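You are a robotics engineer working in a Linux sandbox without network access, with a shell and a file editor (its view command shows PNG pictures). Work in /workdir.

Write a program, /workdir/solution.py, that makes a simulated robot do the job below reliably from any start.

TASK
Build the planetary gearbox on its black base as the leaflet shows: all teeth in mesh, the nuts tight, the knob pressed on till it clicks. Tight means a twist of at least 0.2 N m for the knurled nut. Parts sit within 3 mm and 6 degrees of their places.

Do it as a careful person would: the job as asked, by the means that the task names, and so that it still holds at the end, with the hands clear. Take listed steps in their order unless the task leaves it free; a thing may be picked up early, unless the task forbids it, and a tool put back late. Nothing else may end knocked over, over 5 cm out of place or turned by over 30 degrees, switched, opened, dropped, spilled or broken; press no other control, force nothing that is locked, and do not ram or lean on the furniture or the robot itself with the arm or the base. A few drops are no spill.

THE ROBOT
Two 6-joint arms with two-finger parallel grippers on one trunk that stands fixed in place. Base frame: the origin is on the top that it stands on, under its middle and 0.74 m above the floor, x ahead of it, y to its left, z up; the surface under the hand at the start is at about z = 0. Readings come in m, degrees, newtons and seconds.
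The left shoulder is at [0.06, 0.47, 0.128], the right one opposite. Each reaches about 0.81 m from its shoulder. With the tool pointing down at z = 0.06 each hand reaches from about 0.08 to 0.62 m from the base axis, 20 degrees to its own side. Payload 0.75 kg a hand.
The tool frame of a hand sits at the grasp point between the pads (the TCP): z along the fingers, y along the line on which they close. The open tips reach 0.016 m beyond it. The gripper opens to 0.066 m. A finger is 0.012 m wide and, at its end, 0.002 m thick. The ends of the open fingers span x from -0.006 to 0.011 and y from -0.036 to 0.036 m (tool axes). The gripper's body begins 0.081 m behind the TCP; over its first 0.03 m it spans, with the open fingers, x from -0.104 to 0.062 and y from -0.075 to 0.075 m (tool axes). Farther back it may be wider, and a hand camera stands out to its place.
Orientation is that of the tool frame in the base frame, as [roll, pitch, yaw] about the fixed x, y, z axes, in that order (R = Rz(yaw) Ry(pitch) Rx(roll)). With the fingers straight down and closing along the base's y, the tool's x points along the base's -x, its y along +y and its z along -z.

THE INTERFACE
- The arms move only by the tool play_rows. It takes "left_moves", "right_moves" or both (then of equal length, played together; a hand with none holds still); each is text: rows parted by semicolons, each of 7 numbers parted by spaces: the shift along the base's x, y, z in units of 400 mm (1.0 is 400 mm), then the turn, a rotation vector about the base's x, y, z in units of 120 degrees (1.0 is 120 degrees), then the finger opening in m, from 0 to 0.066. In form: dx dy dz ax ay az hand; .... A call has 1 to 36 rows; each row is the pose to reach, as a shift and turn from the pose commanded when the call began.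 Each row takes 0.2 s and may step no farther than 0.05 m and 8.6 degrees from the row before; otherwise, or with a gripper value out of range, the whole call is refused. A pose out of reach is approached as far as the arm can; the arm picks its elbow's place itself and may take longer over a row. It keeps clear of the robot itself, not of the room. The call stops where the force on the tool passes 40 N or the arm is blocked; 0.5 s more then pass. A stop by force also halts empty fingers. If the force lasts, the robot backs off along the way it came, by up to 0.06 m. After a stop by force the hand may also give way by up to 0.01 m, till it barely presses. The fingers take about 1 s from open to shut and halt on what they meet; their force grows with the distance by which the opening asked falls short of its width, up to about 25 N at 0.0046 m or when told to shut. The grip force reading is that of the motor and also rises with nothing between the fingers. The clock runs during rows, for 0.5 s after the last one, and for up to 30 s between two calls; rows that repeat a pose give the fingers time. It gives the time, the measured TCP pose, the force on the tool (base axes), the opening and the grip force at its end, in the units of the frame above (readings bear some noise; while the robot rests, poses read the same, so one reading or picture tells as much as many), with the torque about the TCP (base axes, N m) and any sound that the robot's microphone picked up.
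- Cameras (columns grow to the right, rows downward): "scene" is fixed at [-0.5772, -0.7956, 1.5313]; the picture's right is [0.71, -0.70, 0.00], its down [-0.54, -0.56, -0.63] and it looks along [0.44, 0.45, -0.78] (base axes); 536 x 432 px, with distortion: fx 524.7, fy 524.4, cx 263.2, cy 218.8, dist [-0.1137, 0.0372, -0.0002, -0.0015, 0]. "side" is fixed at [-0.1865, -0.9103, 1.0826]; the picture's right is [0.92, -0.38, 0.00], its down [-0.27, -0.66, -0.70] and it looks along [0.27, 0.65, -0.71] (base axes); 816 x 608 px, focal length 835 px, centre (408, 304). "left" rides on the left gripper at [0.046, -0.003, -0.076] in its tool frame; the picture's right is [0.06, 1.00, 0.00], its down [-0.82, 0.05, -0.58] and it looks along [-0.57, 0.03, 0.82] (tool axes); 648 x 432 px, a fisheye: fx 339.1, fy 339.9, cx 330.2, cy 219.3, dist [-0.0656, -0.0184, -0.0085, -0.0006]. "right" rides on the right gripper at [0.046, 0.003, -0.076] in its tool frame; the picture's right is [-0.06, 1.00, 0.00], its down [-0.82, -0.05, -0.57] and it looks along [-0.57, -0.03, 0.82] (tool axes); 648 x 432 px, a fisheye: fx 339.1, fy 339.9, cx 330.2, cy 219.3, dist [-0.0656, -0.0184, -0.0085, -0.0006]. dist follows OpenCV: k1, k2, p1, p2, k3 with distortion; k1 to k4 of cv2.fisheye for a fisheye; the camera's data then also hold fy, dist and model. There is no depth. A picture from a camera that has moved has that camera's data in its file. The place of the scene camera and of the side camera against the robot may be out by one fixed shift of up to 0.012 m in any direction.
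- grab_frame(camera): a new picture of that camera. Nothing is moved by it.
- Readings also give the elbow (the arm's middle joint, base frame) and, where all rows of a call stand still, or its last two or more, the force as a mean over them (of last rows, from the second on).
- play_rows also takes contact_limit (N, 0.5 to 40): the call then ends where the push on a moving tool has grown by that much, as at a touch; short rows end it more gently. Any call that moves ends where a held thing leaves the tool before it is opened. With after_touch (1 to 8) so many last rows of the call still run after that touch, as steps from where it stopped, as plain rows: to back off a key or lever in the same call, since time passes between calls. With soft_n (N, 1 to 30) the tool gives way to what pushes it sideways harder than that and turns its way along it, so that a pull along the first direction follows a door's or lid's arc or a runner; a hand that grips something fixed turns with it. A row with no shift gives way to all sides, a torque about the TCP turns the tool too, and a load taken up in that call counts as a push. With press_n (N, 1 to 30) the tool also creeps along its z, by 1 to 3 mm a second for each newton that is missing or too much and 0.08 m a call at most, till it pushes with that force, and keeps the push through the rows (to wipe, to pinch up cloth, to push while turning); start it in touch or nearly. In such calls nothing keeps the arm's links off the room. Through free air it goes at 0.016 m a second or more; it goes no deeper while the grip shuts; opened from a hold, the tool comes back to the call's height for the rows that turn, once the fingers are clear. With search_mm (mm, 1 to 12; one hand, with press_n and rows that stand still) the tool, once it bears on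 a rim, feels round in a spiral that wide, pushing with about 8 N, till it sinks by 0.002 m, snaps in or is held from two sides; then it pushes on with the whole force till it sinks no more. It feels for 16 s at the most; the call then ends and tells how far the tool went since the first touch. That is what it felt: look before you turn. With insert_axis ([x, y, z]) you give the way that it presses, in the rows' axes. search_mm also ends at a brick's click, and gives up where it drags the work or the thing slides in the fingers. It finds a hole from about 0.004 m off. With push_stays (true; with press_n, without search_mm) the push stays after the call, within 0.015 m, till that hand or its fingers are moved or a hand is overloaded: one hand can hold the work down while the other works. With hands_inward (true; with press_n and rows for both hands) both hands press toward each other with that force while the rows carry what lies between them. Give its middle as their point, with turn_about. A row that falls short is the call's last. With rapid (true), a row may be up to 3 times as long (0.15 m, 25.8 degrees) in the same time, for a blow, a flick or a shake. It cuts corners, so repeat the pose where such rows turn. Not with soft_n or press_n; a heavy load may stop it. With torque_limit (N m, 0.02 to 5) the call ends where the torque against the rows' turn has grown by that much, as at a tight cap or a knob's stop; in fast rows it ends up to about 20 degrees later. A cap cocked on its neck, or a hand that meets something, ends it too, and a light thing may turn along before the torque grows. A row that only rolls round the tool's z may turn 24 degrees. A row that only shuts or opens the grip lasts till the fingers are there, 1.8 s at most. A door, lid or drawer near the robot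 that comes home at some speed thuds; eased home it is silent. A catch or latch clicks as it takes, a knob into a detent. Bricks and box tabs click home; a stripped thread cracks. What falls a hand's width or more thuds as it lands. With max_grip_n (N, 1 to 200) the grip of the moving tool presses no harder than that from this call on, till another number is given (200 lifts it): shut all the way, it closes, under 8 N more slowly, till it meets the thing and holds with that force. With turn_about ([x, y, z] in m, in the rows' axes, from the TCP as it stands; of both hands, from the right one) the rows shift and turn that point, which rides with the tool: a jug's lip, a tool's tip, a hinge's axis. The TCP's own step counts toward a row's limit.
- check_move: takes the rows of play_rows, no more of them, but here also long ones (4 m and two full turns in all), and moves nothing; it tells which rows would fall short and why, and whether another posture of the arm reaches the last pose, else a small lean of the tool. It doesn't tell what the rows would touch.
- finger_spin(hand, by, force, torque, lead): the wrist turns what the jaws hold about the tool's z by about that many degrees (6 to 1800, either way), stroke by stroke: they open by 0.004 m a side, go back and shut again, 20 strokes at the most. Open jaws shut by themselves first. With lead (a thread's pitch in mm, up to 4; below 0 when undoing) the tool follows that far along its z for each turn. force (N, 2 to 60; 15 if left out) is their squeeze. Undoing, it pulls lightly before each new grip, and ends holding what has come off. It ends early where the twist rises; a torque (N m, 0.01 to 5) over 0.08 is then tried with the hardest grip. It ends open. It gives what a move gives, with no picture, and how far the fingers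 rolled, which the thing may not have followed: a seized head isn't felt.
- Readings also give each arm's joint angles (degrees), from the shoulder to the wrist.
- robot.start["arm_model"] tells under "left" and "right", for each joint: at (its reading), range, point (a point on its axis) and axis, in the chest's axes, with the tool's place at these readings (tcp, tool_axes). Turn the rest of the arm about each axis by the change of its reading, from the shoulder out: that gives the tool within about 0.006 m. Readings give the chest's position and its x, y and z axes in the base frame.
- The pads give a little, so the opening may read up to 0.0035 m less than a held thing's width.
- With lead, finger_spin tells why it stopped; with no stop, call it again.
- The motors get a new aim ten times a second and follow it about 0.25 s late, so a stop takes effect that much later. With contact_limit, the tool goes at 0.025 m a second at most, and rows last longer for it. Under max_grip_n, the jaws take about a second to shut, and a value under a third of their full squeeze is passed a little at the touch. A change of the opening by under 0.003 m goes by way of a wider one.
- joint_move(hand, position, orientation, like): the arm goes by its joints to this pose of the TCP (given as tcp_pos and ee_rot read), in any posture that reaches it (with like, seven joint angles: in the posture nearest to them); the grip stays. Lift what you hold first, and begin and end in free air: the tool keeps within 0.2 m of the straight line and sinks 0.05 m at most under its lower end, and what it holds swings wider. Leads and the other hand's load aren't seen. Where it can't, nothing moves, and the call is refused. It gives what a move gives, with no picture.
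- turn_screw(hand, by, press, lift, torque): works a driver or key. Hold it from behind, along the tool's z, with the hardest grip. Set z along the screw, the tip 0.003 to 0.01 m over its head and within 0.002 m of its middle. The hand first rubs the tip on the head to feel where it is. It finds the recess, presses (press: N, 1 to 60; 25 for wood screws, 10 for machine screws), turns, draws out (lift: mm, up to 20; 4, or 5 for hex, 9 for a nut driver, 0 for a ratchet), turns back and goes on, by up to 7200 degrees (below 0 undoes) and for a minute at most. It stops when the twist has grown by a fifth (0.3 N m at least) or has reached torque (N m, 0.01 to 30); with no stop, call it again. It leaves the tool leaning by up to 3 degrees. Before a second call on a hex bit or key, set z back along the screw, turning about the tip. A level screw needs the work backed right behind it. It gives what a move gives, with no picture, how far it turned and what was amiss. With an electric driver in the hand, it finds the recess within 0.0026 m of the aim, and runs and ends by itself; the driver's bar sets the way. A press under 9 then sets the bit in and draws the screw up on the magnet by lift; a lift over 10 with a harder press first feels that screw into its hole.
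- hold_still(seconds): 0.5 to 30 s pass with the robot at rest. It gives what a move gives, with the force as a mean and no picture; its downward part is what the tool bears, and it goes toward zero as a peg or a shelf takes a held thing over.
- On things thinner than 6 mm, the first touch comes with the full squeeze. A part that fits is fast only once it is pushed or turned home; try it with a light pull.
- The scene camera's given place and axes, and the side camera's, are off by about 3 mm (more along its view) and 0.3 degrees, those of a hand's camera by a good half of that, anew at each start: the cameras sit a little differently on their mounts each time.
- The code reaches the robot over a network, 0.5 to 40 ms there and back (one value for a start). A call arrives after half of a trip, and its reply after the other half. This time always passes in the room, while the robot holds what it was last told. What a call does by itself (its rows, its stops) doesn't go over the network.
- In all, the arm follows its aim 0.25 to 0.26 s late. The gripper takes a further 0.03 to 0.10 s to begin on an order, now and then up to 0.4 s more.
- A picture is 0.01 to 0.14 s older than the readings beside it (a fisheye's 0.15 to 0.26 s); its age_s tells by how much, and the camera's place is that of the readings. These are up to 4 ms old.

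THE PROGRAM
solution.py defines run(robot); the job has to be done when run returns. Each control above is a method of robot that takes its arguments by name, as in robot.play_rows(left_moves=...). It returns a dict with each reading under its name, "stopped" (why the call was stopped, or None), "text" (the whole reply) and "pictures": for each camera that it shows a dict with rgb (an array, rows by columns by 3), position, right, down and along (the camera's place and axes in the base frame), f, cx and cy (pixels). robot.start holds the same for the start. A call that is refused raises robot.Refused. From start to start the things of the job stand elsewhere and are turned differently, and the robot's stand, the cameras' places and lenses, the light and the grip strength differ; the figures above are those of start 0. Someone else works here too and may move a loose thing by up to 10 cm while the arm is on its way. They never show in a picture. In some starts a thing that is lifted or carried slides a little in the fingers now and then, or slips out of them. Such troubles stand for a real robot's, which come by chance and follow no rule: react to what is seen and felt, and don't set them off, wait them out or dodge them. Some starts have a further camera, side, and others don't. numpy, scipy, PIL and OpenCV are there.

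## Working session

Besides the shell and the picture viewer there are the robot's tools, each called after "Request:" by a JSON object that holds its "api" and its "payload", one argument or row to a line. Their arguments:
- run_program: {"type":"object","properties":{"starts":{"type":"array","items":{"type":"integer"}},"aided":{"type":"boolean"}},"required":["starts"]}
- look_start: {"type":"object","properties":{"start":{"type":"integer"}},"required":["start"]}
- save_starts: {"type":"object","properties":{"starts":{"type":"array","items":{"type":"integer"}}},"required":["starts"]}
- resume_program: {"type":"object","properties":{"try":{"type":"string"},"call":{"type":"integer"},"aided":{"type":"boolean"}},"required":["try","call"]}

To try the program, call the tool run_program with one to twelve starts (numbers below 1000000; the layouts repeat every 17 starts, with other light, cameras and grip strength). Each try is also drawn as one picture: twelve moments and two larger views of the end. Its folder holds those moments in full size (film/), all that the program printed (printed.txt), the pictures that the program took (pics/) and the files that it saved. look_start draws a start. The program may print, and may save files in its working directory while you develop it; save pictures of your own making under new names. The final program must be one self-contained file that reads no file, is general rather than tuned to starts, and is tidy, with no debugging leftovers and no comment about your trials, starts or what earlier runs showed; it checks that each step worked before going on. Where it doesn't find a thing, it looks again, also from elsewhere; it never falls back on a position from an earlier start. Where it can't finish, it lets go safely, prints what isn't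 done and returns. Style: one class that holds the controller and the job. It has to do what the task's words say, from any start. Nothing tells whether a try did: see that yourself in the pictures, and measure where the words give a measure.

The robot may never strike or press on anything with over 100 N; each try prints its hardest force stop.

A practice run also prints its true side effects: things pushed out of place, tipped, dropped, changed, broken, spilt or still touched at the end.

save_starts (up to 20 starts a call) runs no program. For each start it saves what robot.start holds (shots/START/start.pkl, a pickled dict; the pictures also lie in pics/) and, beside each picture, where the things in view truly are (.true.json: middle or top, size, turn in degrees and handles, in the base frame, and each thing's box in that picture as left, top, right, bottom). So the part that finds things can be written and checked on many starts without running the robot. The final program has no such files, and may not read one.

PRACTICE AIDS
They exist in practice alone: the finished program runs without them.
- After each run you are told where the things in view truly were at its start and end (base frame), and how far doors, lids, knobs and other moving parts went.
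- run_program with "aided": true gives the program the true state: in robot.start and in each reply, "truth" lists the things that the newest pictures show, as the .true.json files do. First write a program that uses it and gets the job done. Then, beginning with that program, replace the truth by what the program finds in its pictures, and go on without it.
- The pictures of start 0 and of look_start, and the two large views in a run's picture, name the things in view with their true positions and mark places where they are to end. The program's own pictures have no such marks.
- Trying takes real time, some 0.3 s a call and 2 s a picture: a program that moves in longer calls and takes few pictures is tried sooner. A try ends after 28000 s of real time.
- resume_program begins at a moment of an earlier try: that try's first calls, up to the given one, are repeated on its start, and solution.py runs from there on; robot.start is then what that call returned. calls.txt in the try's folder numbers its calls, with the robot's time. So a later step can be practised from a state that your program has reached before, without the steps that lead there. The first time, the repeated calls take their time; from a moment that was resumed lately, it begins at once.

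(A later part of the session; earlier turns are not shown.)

Request:
{"api": "run_program", "payload": {
  "starts": [117,118,121,122,123,124,126,127,128,129,130,131],
  "aided": true
}}

```text
start 117: the simulator could not run this start; take another

start 118: the program ran to its end; ended at 1287 s after 802 calls; force stops 0; side effects: pg planet0 on the floor; picture: runs/033_start118/film.png
truly, at the start (base frame, m): bronze bush middle [0.242, 0.088, 0.008], turned -66.0 degrees; output carrier middle [0.232, -0.116, 0.017], turned -70.0 degrees; middle carrier middle [0.485, -0.031, 0.019], turned 151.0 degrees; planet gear middle [0.29, 0.235, 0.008], turned -5.0 degrees; planet gear middle [0.177, 0.17, 0.008], turned -98.0 degrees; planet gear middle [0.167, 0.039, 0.008], turned 10.0 degrees; planet gear middle [0.248, -0.217, 0.008], turned -17.0 degrees; planet gear middle [0.464, -0.213, 0.008], turned -24.0 degrees; planet gear middle [0.347, -0.238, 0.008], turned 106.0 degrees; ring gear middle [0.364, 0.393, 0.012], turned -46.0 degrees; ring gear middle [0.277, -0.369, 0.012], turned -166.0 degrees; sun gear middle [0.097, -0.101, 0.026], turned 46.0 degrees; gearbox cover middle [0.413, 0.175, 0.009], turned 2.0 degrees; knurled nut middle [0.299, 0.035, 0.008], turned -177.0 degrees; knurled nut middle [0.456, 0.068, 0.008], turned -68.0 degrees; knurled nut middle [0.455, -0.128, 0.008], turned 10.0 degrees
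truly, at the end (base frame, m): bronze bush middle [0.348, -0.05, 0.024], turned -18.0 degrees; output carrier middle [0.352, -0.057, 0.035], turned -58.0 degrees; middle carrier middle [0.339, -0.051, 0.055], turned -173.0 degrees; planet gear middle [-0.616, -0.416, -0.723], turned 28.0 degrees; planet gear middle [0.359, -0.022, 0.067], turned 56.0 degrees; planet gear middle [0.365, -0.073, 0.067], turned 33.0 degrees; planet gear middle [0.362, -0.023, 0.045], turned -20.0 degrees; planet gear middle [0.363, -0.076, 0.045], turned -106.0 degrees; planet gear middle [0.318, -0.051, 0.045], turned 71.0 degrees; ring gear middle [0.344, -0.058, 0.066], turned 150.0 degrees; ring gear middle [0.357, -0.05, 0.042], turned -90.0 degrees; sun gear middle [0.097, -0.101, 0.026], turned 46.0 degrees; gearbox cover middle [0.413, 0.175, 0.009], turned 2.0 degrees; knurled nut middle [0.299, 0.035, 0.008], turned -177.0 degrees; knurled nut middle [0.456, 0.068, 0.008], turned -68.0 degrees; knurled nut middle [0.459, -0.128, 0.008], turned 15.0 degrees
Trying again: the bush does not go in.
Trying again: the bush is not between the fingers.
Trying again: the bush sits badly in the fingers.
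Trying again: the planet is not where it was.
Trying again: the planet is not between the fingers.
Stopped: no planet is to be found within reach.
Not fitted: planet, sun, cover, nut, nut, nut, knob.
built 10 real 2228 cpu 255

start 121: the simulator could not run this start; take another

start 122: the program ran to its end; ended at 1819 s after 1131 calls; force stops 0; side effects: none; picture: runs/033_start122/film.png
truly, at the start (base frame, m): bronze bush middle [0.128, 0.3, 0.008], turned 14.0 degrees; output carrier middle [0.483, -0.023, 0.017], turned 127.0 degrees; middle carrier middle [0.091, -0.314, 0.019], turned -2.0 degrees; planet gear middle [0.494, 0.069, 0.008], turned -49.0 degrees; planet gear middle [0.2, 0.109, 0.008], turned 68.0 degrees; planet gear middle [0.292, 0.071, 0.008], turned -95.0 degrees; planet gear middle [0.394, -0.185, 0.008], turned -159.0 degrees; planet gear middle [0.24, -0.405, 0.008], turned -68.0 degrees; planet gear middle [0.235, -0.125, 0.008], turned 176.0 degrees; ring gear middle [0.337, 0.19, 0.012], turned -68.0 degrees; ring gear middle [0.425, -0.434, 0.012], turned -6.0 degrees; sun gear middle [0.155, -0.12, 0.026], turned -147.0 degrees; gearbox cover middle [0.467, 0.209, 0.009], turned 1.0 degrees; knurled nut middle [0.311, -0.197, 0.008], turned 50.0 degrees; knurled nut middle [0.368, -0.257, 0.008], turned -35.0 degrees; knurled nut middle [0.49, -0.115, 0.008], turned 113.0 degrees
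truly, at the end (base frame, m): bronze bush middle [0.348, -0.05, 0.024], turned -122.0 degrees; output carrier middle [0.352, -0.043, 0.035], turned 61.0 degrees; middle carrier middle [0.352, -0.056, 0.055], turned -58.0 degrees; planet gear middle [0.318, -0.051, 0.067], turned -51.0 degrees; planet gear middle [0.364, -0.075, 0.067], turned -79.0 degrees; planet gear middle [0.362, -0.023, 0.067], turned -110.0 degrees; planet gear middle [0.318, -0.05, 0.045], turned -16.0 degrees; planet gear middle [0.364, -0.075, 0.045], turned 43.0 degrees; planet gear middle [0.363, -0.024, 0.045], turned 164.0 degrees; ring gear middle [0.343, -0.042, 0.066], turned 30.0 degrees; ring gear middle [0.343, -0.042, 0.042], turned 30.0 degrees; sun gear middle [0.348, -0.05, 0.084], turned -170.0 degrees; gearbox cover middle [0.34, -0.064, 0.087], turned 150.0 degrees; knurled nut middle [0.315, 0.006, 0.092], turned 9.0 degrees; knurled nut middle [0.413, -0.05, 0.092], turned -69.0 degrees; knurled nut middle [0.315, -0.106, 0.092], turned 47.0 degrees
The gearbox is built.
built 17 real 2828 cpu 133

start 123: the program ran to its end; ended at 2608 s after 1618 calls; force stops 0; side effects: none; picture: runs/033_start123/film.png
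truly, at the start (base frame, m): bronze bush middle [0.215, 0.042, 0.008], turned 32.0 degrees; output carrier middle [0.356, 0.075, 0.017], turned 175.0 degrees; middle carrier middle [0.326, -0.196, 0.019], turned 166.0 degrees; planet gear middle [0.131, 0.162, 0.008], turned 87.0 degrees; planet gear middle [0.187, 0.341, 0.008], turned -41.0 degrees; planet gear middle [0.228, 0.208, 0.008], turned 5.0 degrees; planet gear middle [0.096, -0.185, 0.008], turned -74.0 degrees; planet gear middle [0.164, -0.115, 0.008], turned 59.0 degrees; planet gear middle [0.14, -0.305, 0.008], turned 142.0 degrees; ring gear middle [0.47, 0.359, 0.012], turned -73.0 degrees; ring gear middle [0.505, -0.415, 0.012], turned 146.0 degrees; sun gear middle [0.5, -0.075, 0.026], turned 142.0 degrees; gearbox cover middle [0.395, 0.194, 0.009], turned 5.0 degrees; knurled nut middle [0.43, 0.054, 0.008], turned 124.0 degrees; knurled nut middle [0.456, -0.166, 0.008], turned 136.0 degrees; knurled nut middle [0.276, -0.309, 0.008], turned -101.0 degrees
truly, at the end (base frame, m): bronze bush middle [0.348, -0.05, 0.024], turned -15.0 degrees; output carrier middle [0.34, -0.05, 0.035], turned -179.0 degrees; middle carrier middle [0.34, -0.05, 0.055], turned -176.0 degrees; planet gear middle [0.361, -0.023, 0.067], turned 65.0 degrees; planet gear middle [0.318, -0.052, 0.067], turned -173.0 degrees; planet gear middle [0.365, -0.075, 0.067], turned -51.0 degrees; planet gear middle [0.363, -0.076, 0.045], turned -50.0 degrees; planet gear middle [0.362, -0.023, 0.045], turned 42.0 degrees; planet gear middle [0.318, -0.051, 0.045], turned 75.0 degrees; ring gear middle [0.358, -0.05, 0.066], turned -90.0 degrees; ring gear middle [0.357, -0.05, 0.042], turned -90.0 degrees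; sun gear middle [0.348, -0.05, 0.084], turned 165.0 degrees; gearbox cover middle [0.34, -0.064, 0.087], turned 150.0 degrees; knurled nut middle [0.413, -0.05, 0.092], turned 138.0 degrees; knurled nut middle [0.316, -0.106, 0.092], turned 87.0 degrees; knurled nut middle [0.315, 0.006, 0.092], turned -117.0 degrees
Trying again: the ring is not where it was.
Trying again: the nut does not go in.
Trying again: the nut does not go in.
Trying again: the nut does not go in.
Trying again: the nut does not go in.
Trying again: the nut does not go in.
The gearbox is built.
built 17 real 3460 cpu 168

start 124: the program ran to its end; ended at 1908 s after 1195 calls; force stops 0; side effects: none; picture: runs/033_start124/film.png
truly, at the start (base frame, m): bronze bush middle [0.269, 0.159, 0.008], turned -174.0 degrees; output carrier middle [0.179, -0.131, 0.017], turned 25.0 degrees; middle carrier middle [0.432, -0.182, 0.019], turned 72.0 degrees; planet gear middle [0.238, 0.007, 0.008], turned 140.0 degrees; planet gear middle [0.465, -0.011, 0.008], turned 76.0 degrees; planet gear middle [0.185, 0.37, 0.008], turned 137.0 degrees; planet gear middle [0.099, -0.313, 0.008], turned 124.0 degrees; planet gear middle [0.094, -0.223, 0.008], turned 70.0 degrees; planet gear middle [0.323, -0.178, 0.008], turned 126.0 degrees; ring gear middle [0.47, 0.302, 0.012], turned -106.0 degrees; ring gear middle [0.407, -0.33, 0.012], turned -167.0 degrees; sun gear middle [0.263, -0.271, 0.026], turned -110.0 degrees; gearbox cover middle [0.433, 0.195, 0.009], turned 28.0 degrees; knurled nut middle [0.434, 0.075, 0.008], turned 93.0 degrees; knurled nut middle [0.528, -0.34, 0.008], turned 146.0 degrees; knurled nut middle [0.186, -0.208, 0.008], turned -5.0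 degrees
truly, at the end (base frame, m): bronze bush middle [0.348, -0.05, 0.024], turned 158.0 degrees; output carrier middle [0.352, -0.043, 0.035], turned 58.0 degrees; middle carrier middle [0.341, -0.049, 0.055], turned 172.0 degrees; planet gear middle [0.366, -0.026, 0.067], turned -180.0 degrees; planet gear middle [0.359, -0.078, 0.067], turned 91.0 degrees; planet gear middle [0.318, -0.046, 0.067], turned -29.0 degrees; planet gear middle [0.362, -0.076, 0.045], turned 170.0 degrees; planet gear middle [0.318, -0.049, 0.045], turned -11.0 degrees; planet gear middle [0.364, -0.024, 0.045], turned 139.0 degrees; ring gear middle [0.358, -0.05, 0.066], turned -90.0 degrees; ring gear middle [0.358, -0.05, 0.042], turned -90.0 degrees; sun gear middle [0.348, -0.05, 0.084], turned -92.0 degrees; gearbox cover middle [0.34, -0.036, 0.087], turned 30.0 degrees; knurled nut middle [0.315, 0.006, 0.092], turned -46.0 degrees; knurled nut middle [0.413, -0.05, 0.092], turned 153.0 degrees; knurled nut middle [0.316, -0.106, 0.092], turned -21.0 degrees
Trying again: the bush does not go in.
The gearbox is built.
built 17 real 2739 cpu 132

start 126: the program ran to its end; ended at 1925 s after 1221 calls; force stops 0; side effects: none; picture: runs/033_start126/film.png
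truly, at the start (base frame, m): bronze bush middle [0.477, -0.149, 0.008], turned -130.0 degrees; output carrier middle [0.337, 0.222, 0.017], turned -85.0 degrees; middle carrier middle [0.042, -0.237, 0.019], turned 138.0 degrees; planet gear middle [0.156, 0.338, 0.008], turned 132.0 degrees; planet gear middle [0.22, -0.038, 0.008], turned -98.0 degrees; planet gear middle [0.358, 0.344, 0.008], turned 56.0 degrees; planet gear middle [0.466, 0.061, 0.008], turned -128.0 degrees; planet gear middle [0.213, -0.184, 0.008], turned -133.0 degrees; planet gear middle [0.195, -0.098, 0.008], turned 55.0 degrees; ring gear middle [0.066, 0.188, 0.012], turned 80.0 degrees; ring gear middle [0.316, -0.322, 0.012], turned -174.0 degrees; sun gear middle [0.148, -0.014, 0.026], turned -114.0 degrees; gearbox cover middle [0.459, 0.178, 0.009], turned 1.0 degrees; knurled nut middle [0.366, -0.182, 0.008], turned -101.0 degrees; knurled nut middle [0.562, -0.328, 0.008], turned -120.0 degrees; knurled nut middle [0.48, -0.295, 0.008], turned 104.0 degrees
truly, at the end (base frame, m): bronze bush middle [0.348, -0.05, 0.024], turned -148.0 degrees; output carrier middle [0.352, -0.044, 0.035], turned 59.0 degrees; middle carrier middle [0.352, -0.044, 0.055], turned 58.0 degrees; planet gear middle [0.318, -0.049, 0.067], turned -13.0 degrees; planet gear middle [0.363, -0.025, 0.045], turned -103.0 degrees; planet gear middle [0.364, -0.025, 0.067], turned 138.0 degrees; planet gear middle [0.362, -0.077, 0.067], turned -160.0 degrees; planet gear middle [0.363, -0.076, 0.045], turned -74.0 degrees; planet gear middle [0.318, -0.05, 0.045], turned -14.0 degrees; ring gear middle [0.344, -0.058, 0.066], turned 150.0 degrees; ring gear middle [0.343, -0.058, 0.042], turned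 150.0 degrees; sun gear middle [0.348, -0.05, 0.084], turned -127.0 degrees; gearbox cover middle [0.34, -0.064, 0.087], turned 150.0 degrees; knurled nut middle [0.413, -0.05, 0.092], turned -153.0 degrees; knurled nut middle [0.315, 0.006, 0.092], turned -140.0 degrees; knurled nut middle [0.315, -0.106, 0.092], turned 114.0 degrees
Trying again: the sun does not go in.
The gearbox is built.
built 17 real 2920 cpu 138

start 127: the simulator could not run this start; take another

start 128: the program ran to its end; ended at 2120 s after 1334 calls; force stops 0; side effects: none; picture: runs/033_start128/film.png
truly, at the start (base frame, m): bronze bush middle [0.168, -0.053, 0.008], turned 133.0 degrees; output carrier middle [0.327, 0.078, 0.017], turned -111.0 degrees; middle carrier middle [0.397, -0.438, 0.019], turned 6.0 degrees; planet gear middle [0.45, 0.062, 0.008], turned 45.0 degrees; planet gear middle [0.274, 0.263, 0.008], turned -141.0 degrees; planet gear middle [0.223, 0.198, 0.008], turned -153.0 degrees; planet gear middle [0.349, -0.222, 0.008], turned -166.0 degrees; planet gear middle [0.302, -0.381, 0.008], turned 123.0 degrees; planet gear middle [0.407, -0.252, 0.008], turned 161.0 degrees; ring gear middle [0.415, 0.244, 0.012], turned -81.0 degrees; ring gear middle [0.556, -0.386, 0.012], turned -170.0 degrees; sun gear middle [0.094, -0.16, 0.026], turned -36.0 degrees; gearbox cover middle [0.47, 0.181, 0.009], turned 0.0 degrees; knurled nut middle [0.484, -0.054, 0.008], turned 106.0 degrees; knurled nut middle [0.225, -0.13, 0.008], turned 57.0 degrees; knurled nut middle [0.177, -0.213, 0.008], turned 173.0 degrees
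truly, at the end (base frame, m): bronze bush middle [0.348, -0.05, 0.024], turned 91.0 degrees; output carrier middle [0.352, -0.057, 0.035], turned -58.0 degrees; middle carrier middle [0.35, -0.044, 0.055], turned 70.0 degrees; planet gear middle [0.367, -0.073, 0.067], turned 85.0 degrees; planet gear middle [0.358, -0.022, 0.067], turned -35.0 degrees; planet gear middle [0.318, -0.056, 0.067], turned 53.0 degrees; planet gear middle [0.361, -0.023, 0.045], turned -141.0 degrees; planet gear middle [0.364, -0.076, 0.045], turned -138.0 degrees; planet gear middle [0.318, -0.052, 0.045], turned 159.0 degrees; ring gear middle [0.358, -0.05, 0.066], turned -90.0 degrees; ring gear middle [0.358, -0.05, 0.042], turned -90.0 degrees; sun gear middle [0.348, -0.05, 0.084], turned -80.0 degrees; gearbox cover middle [0.34, -0.036, 0.087], turned 30.0 degrees; knurled nut middle [0.413, -0.05, 0.092], turned 107.0 degrees; knurled nut middle [0.316, -0.106, 0.092], turned -13.0 degrees; knurled nut middle [0.315, 0.006, 0.092], turned 144.0 degrees
Trying again: the bush does not go in.
The gearbox is built.
built 17 real 3164 cpu 149

start 129: the program ran to its end; ended at 1962 s after 1225 calls; force stops 0; side effects: none; picture: runs/033_start129/film.png
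truly, at the start (base frame, m): bronze bush middle [0.32, 0.072, 0.008], turned 14.0 degrees; output carrier middle [0.129, 0.221, 0.017], turned 35.0 degrees; middle carrier middle [0.397, -0.355, 0.019], turned -179.0 degrees; planet gear middle [0.169, -0.075, 0.008], turned 54.0 degrees; planet gear middle [0.083, 0.334, 0.008], turned -63.0 degrees; planet gear middle [0.232, 0.154, 0.008], turned -93.0 degrees; planet gear middle [0.302, -0.331, 0.008], turned -130.0 degrees; planet gear middle [0.17, -0.164, 0.008], turned 103.0 degrees; planet gear middle [0.284, -0.255, 0.008], turned 26.0 degrees; ring gear middle [0.309, 0.31, 0.012], turned -88.0 degrees; ring gear middle [0.236, -0.497, 0.012], turned 55.0 degrees; sun gear middle [0.218, 0.077, 0.026], turned -74.0 degrees; gearbox cover middle [0.42, 0.181, 0.009], turned 0.0 degrees; knurled nut middle [0.413, -0.233, 0.008], turned 60.0 degrees; knurled nut middle [0.276, -0.18, 0.008], turned 72.0 degrees; knurled nut middle [0.436, -0.084, 0.008], turned -59.0 degrees
truly, at the end (base frame, m): bronze bush middle [0.298, -0.05, 0.024], turned 163.0 degrees; output carrier middle [0.301, -0.044, 0.035], turned 61.0 degrees; middle carrier middle [0.29, -0.05, 0.055], turned -176.0 degrees; planet gear middle [0.311, -0.022, 0.067], turned 96.0 degrees; planet gear middle [0.314, -0.074, 0.067], turned 158.0 degrees; planet gear middle [0.268, -0.052, 0.067], turned 156.0 degrees; planet gear middle [0.313, -0.076, 0.045], turned -76.0 degrees; planet gear middle [0.268, -0.05, 0.045], turned 45.0 degrees; planet gear middle [0.312, -0.024, 0.045], turned 41.0 degrees; ring gear middle [0.308, -0.05, 0.066], turned -90.0 degrees; ring gear middle [0.293, -0.058, 0.042], turned 150.0 degrees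; sun gear middle [0.297, -0.05, 0.084], turned -104.0 degrees; gearbox cover middle [0.29, -0.036, 0.087], turned 30.0 degrees; knurled nut middle [0.266, -0.106, 0.092], turned 20.0 degrees; knurled nut middle [0.265, 0.006, 0.092], turned 37.0 degrees; knurled nut middle [0.363, -0.05, 0.092], turned -121.0 degrees
Trying again: the planet is not where it was.
The gearbox is built.
built 17 real 3026 cpu 146

start 130: the program ran to its end; ended at 1946 s after 1182 calls; force stops 0; side effects: none; picture: runs/033_start130/film.png
truly, at the start (base frame, m): bronze bush middle [0.339, 0.077, 0.008], turned -90.0 degrees; output carrier middle [0.16, 0.118, 0.017], turned 115.0 degrees; middle carrier middle [0.259, -0.265, 0.019], turned 84.0 degrees; planet gear middle [0.119, -0.102, 0.008], turned -38.0 degrees; planet gear middle [0.216, 0.202, 0.008], turned 150.0 degrees; planet gear middle [0.046, 0.227, 0.008], turned -108.0 degrees; planet gear middle [0.123, -0.31, 0.008], turned -70.0 degrees; planet gear middle [0.016, -0.329, 0.008], turned -18.0 degrees; planet gear middle [0.146, -0.19, 0.008], turned -6.0 degrees; ring gear middle [0.339, 0.366, 0.012], turned -23.0 degrees; ring gear middle [0.245, -0.464, 0.012], turned 38.0 degrees; sun gear middle [0.38, -0.017, 0.026], turned 107.0 degrees; gearbox cover middle [0.37, 0.181, 0.009], turned 0.0 degrees; knurled nut middle [0.348, -0.184, 0.008], turned -122.0 degrees; knurled nut middle [0.371, -0.292, 0.008], turned 111.0 degrees; knurled nut middle [0.445, -0.312, 0.008], turned 155.0 degrees
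truly, at the end (base frame, m): bronze bush middle [0.248, -0.05, 0.024], turned 118.0 degrees; output carrier middle [0.241, -0.051, 0.035], turned -177.0 degrees; middle carrier middle [0.251, -0.042, 0.055], turned 71.0 degrees; planet gear middle [0.258, -0.021, 0.067], turned -7.0 degrees; planet gear middle [0.219, -0.055, 0.067], turned 51.0 degrees; planet gear middle [0.264, -0.075, 0.045], turned -82.0 degrees; planet gear middle [0.262, -0.023, 0.045], turned -81.0 degrees; planet gear middle [0.268, -0.072, 0.067], turned -9.0 degrees; planet gear middle [0.218, -0.051, 0.045], turned -109.0 degrees; ring gear middle [0.258, -0.05, 0.042], turned -90.0 degrees; ring gear middle [0.243, -0.058, 0.066], turned 150.0 degrees; sun gear middle [0.248, -0.05, 0.084], turned 135.0 degrees; gearbox cover middle [0.24, -0.036, 0.087], turned 30.0 degrees; knurled nut middle [0.313, -0.05, 0.092], turned -161.0 degrees; knurled nut middle [0.216, 0.006, 0.092], turned 158.0 degrees; knurled nut middle [0.216, -0.106, 0.092], turned -76.0 degrees
The gearbox is built.
built 17 real 3018 cpu 138

start 131: the program ran to its end; ended at 2019 s after 1216 calls; force stops 0; side effects: none; picture: runs/033_start131/film.png
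truly, at the start (base frame, m): bronze bush middle [0.282, 0.074, 0.008], turned 171.0 degrees; output carrier middle [0.123, 0.158, 0.017], turned -76.0 degrees; middle carrier middle [0.458, -0.144, 0.019], turned -52.0 degrees; planet gear middle [0.177, 0.324, 0.008], turned -89.0 degrees; planet gear middle [0.187, 0.011, 0.008], turned 154.0 degrees; planet gear middle [0.497, -0.016, 0.008], turned 178.0 degrees; planet gear middle [0.145, -0.343, 0.008], turned 178.0 degrees; planet gear middle [0.125, -0.075, 0.008], turned -15.0 degrees; planet gear middle [0.21, -0.414, 0.008], turned -36.0 degrees; ring gear middle [0.375, 0.391, 0.012], turned -141.0 degrees; ring gear middle [0.399, -0.324, 0.012], turned -152.0 degrees; sun gear middle [0.069, -0.186, 0.026], turned 21.0 degrees; gearbox cover middle [0.436, 0.17, 0.009], turned -16.0 degrees; knurled nut middle [0.37, 0.045, 0.008], turned -94.0 degrees; knurled nut middle [0.267, -0.185, 0.008], turned -87.0 degrees; knurled nut middle [0.655, -0.289, 0.008], turned 126.0 degrees
truly, at the end (base frame, m): bronze bush middle [0.348, -0.05, 0.024], turned 128.0 degrees; output carrier middle [0.34, -0.05, 0.035], turned -179.0 degrees; middle carrier middle [0.352, -0.043, 0.055], turned 62.0 degrees; planet gear middle [0.362, -0.023, 0.067], turned 11.0 degrees; planet gear middle [0.362, -0.024, 0.045], turned 134.0 degrees; planet gear middle [0.318, -0.051, 0.067], turned -109.0 degrees; planet gear middle [0.364, -0.075, 0.067], turned -109.0 degrees; planet gear middle [0.318, -0.05, 0.045], turned 73.0 degrees; planet gear middle [0.363, -0.076, 0.045], turned 105.0 degrees; ring gear middle [0.357, -0.05, 0.066], turned -90.0 degrees; ring gear middle [0.357, -0.05, 0.042], turned -90.0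 degrees; sun gear middle [0.347, -0.05, 0.084], turned 8.0 degrees; gearbox cover middle [0.339, -0.064, 0.087], turned 150.0 degrees; knurled nut middle [0.413, -0.05, 0.092], turned -105.0 degrees; knurled nut middle [0.315, 0.006, 0.092], turned -174.0 degrees; knurled nut middle [0.316, -0.106, 0.092], turned -67.0 degrees
Trying again: the bush sits badly in the fingers.
Trying again: the planet does not go in.
Trying again: the middle carrier is not between the fingers.
The gearbox is built.
built 17 real 2865 cpu 143
```

```bash
cd /workdir && ls && wc -l src/*.py && cat build.sh && ls dev runs | head -120
```

```text
build.sh
dev
pics
runs
shots
solution.py
src
src_bak18
src_bak19
src_bak20
src_bak23
src_bak25
src_bak27
src_bak30
src_bak33
start0
  184 src/1_geometry.py
  251 src/2_models.py
  247 src/3_vision.py
  259 src/4_survey.py
   51 src/5_clearance.py
  883 src/6_class.py
 1875 total
#!/bin/bash
# ./build.sh [dev [extra.py]]
cd /workdir; cat src/[0-9]_*.py > solution.py
if [ "$1" = dev ]; then cat dev/hooks.py $2 >> solution.py; fi
python -c "import ast;ast.parse(open('/workdir/solution.py').read())"; date
dev:
brief.sh
bundle.py
bundle2.py
cases.py
clean.py
crop.py
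dims.py
drops.sh
drops2.sh
e2.py
e3.py
e4.py
e5.py
e6.py
e7.py
e8.py
ed.py
explib.py
held.py
homes.py
hooks.py
kin.py
lens.py
lib.py
mk_held.py
mk_nuts.py
mont.py
nuts.py
pics.py
settles.py
show.py
slides.py
t_carry.py
t_chroma.py
t_chroma2.py
t_dims.py
t_drop.py
t_empty.py
t_fallen.py
t_flip.py
t_flip2.py
t_held.py
t_held2.py
t_held3.py
t_held5.py
t_hunt.py
t_hunt2.py
t_knob.py
t_loose.py
t_lug.py
t_mask.py
t_nutdist.py
t_nutflip.py
t_nutmodel.py
t_pen.py
t_pen2.py
t_pen3.py
t_perch.py
t_pins.py
t_plan.py
t_prop.py
t_prop2.py
t_r102.py
t_r102b.py
t_ring.py
t_roll.py
t_side.py
t_spot.py
t_true.py
t_x.py
tr.py
util.py
vis.py
x_drop.py
x_home.py
x_nut.py
x_reach.py
x_roll.py
x_topple.py

runs:
002_start0
003_start12
004_start12
005_start29
006_start12
007_start12
008_start12
008_start29
008_start46
008_start63
009_start12
010_start0
010_start1
010_start12
010_start16
010_start2
010_start3
010_start5
010_start6
010_start7
010_start9
011_start0
011_start12
011_start5
012_start12
013_start12
014_start6
015_start0
015_start12
015_start5
015_start6
016_start5
017_start1
017_start10
017_start13
017_start2
017_start3
017_start4
```

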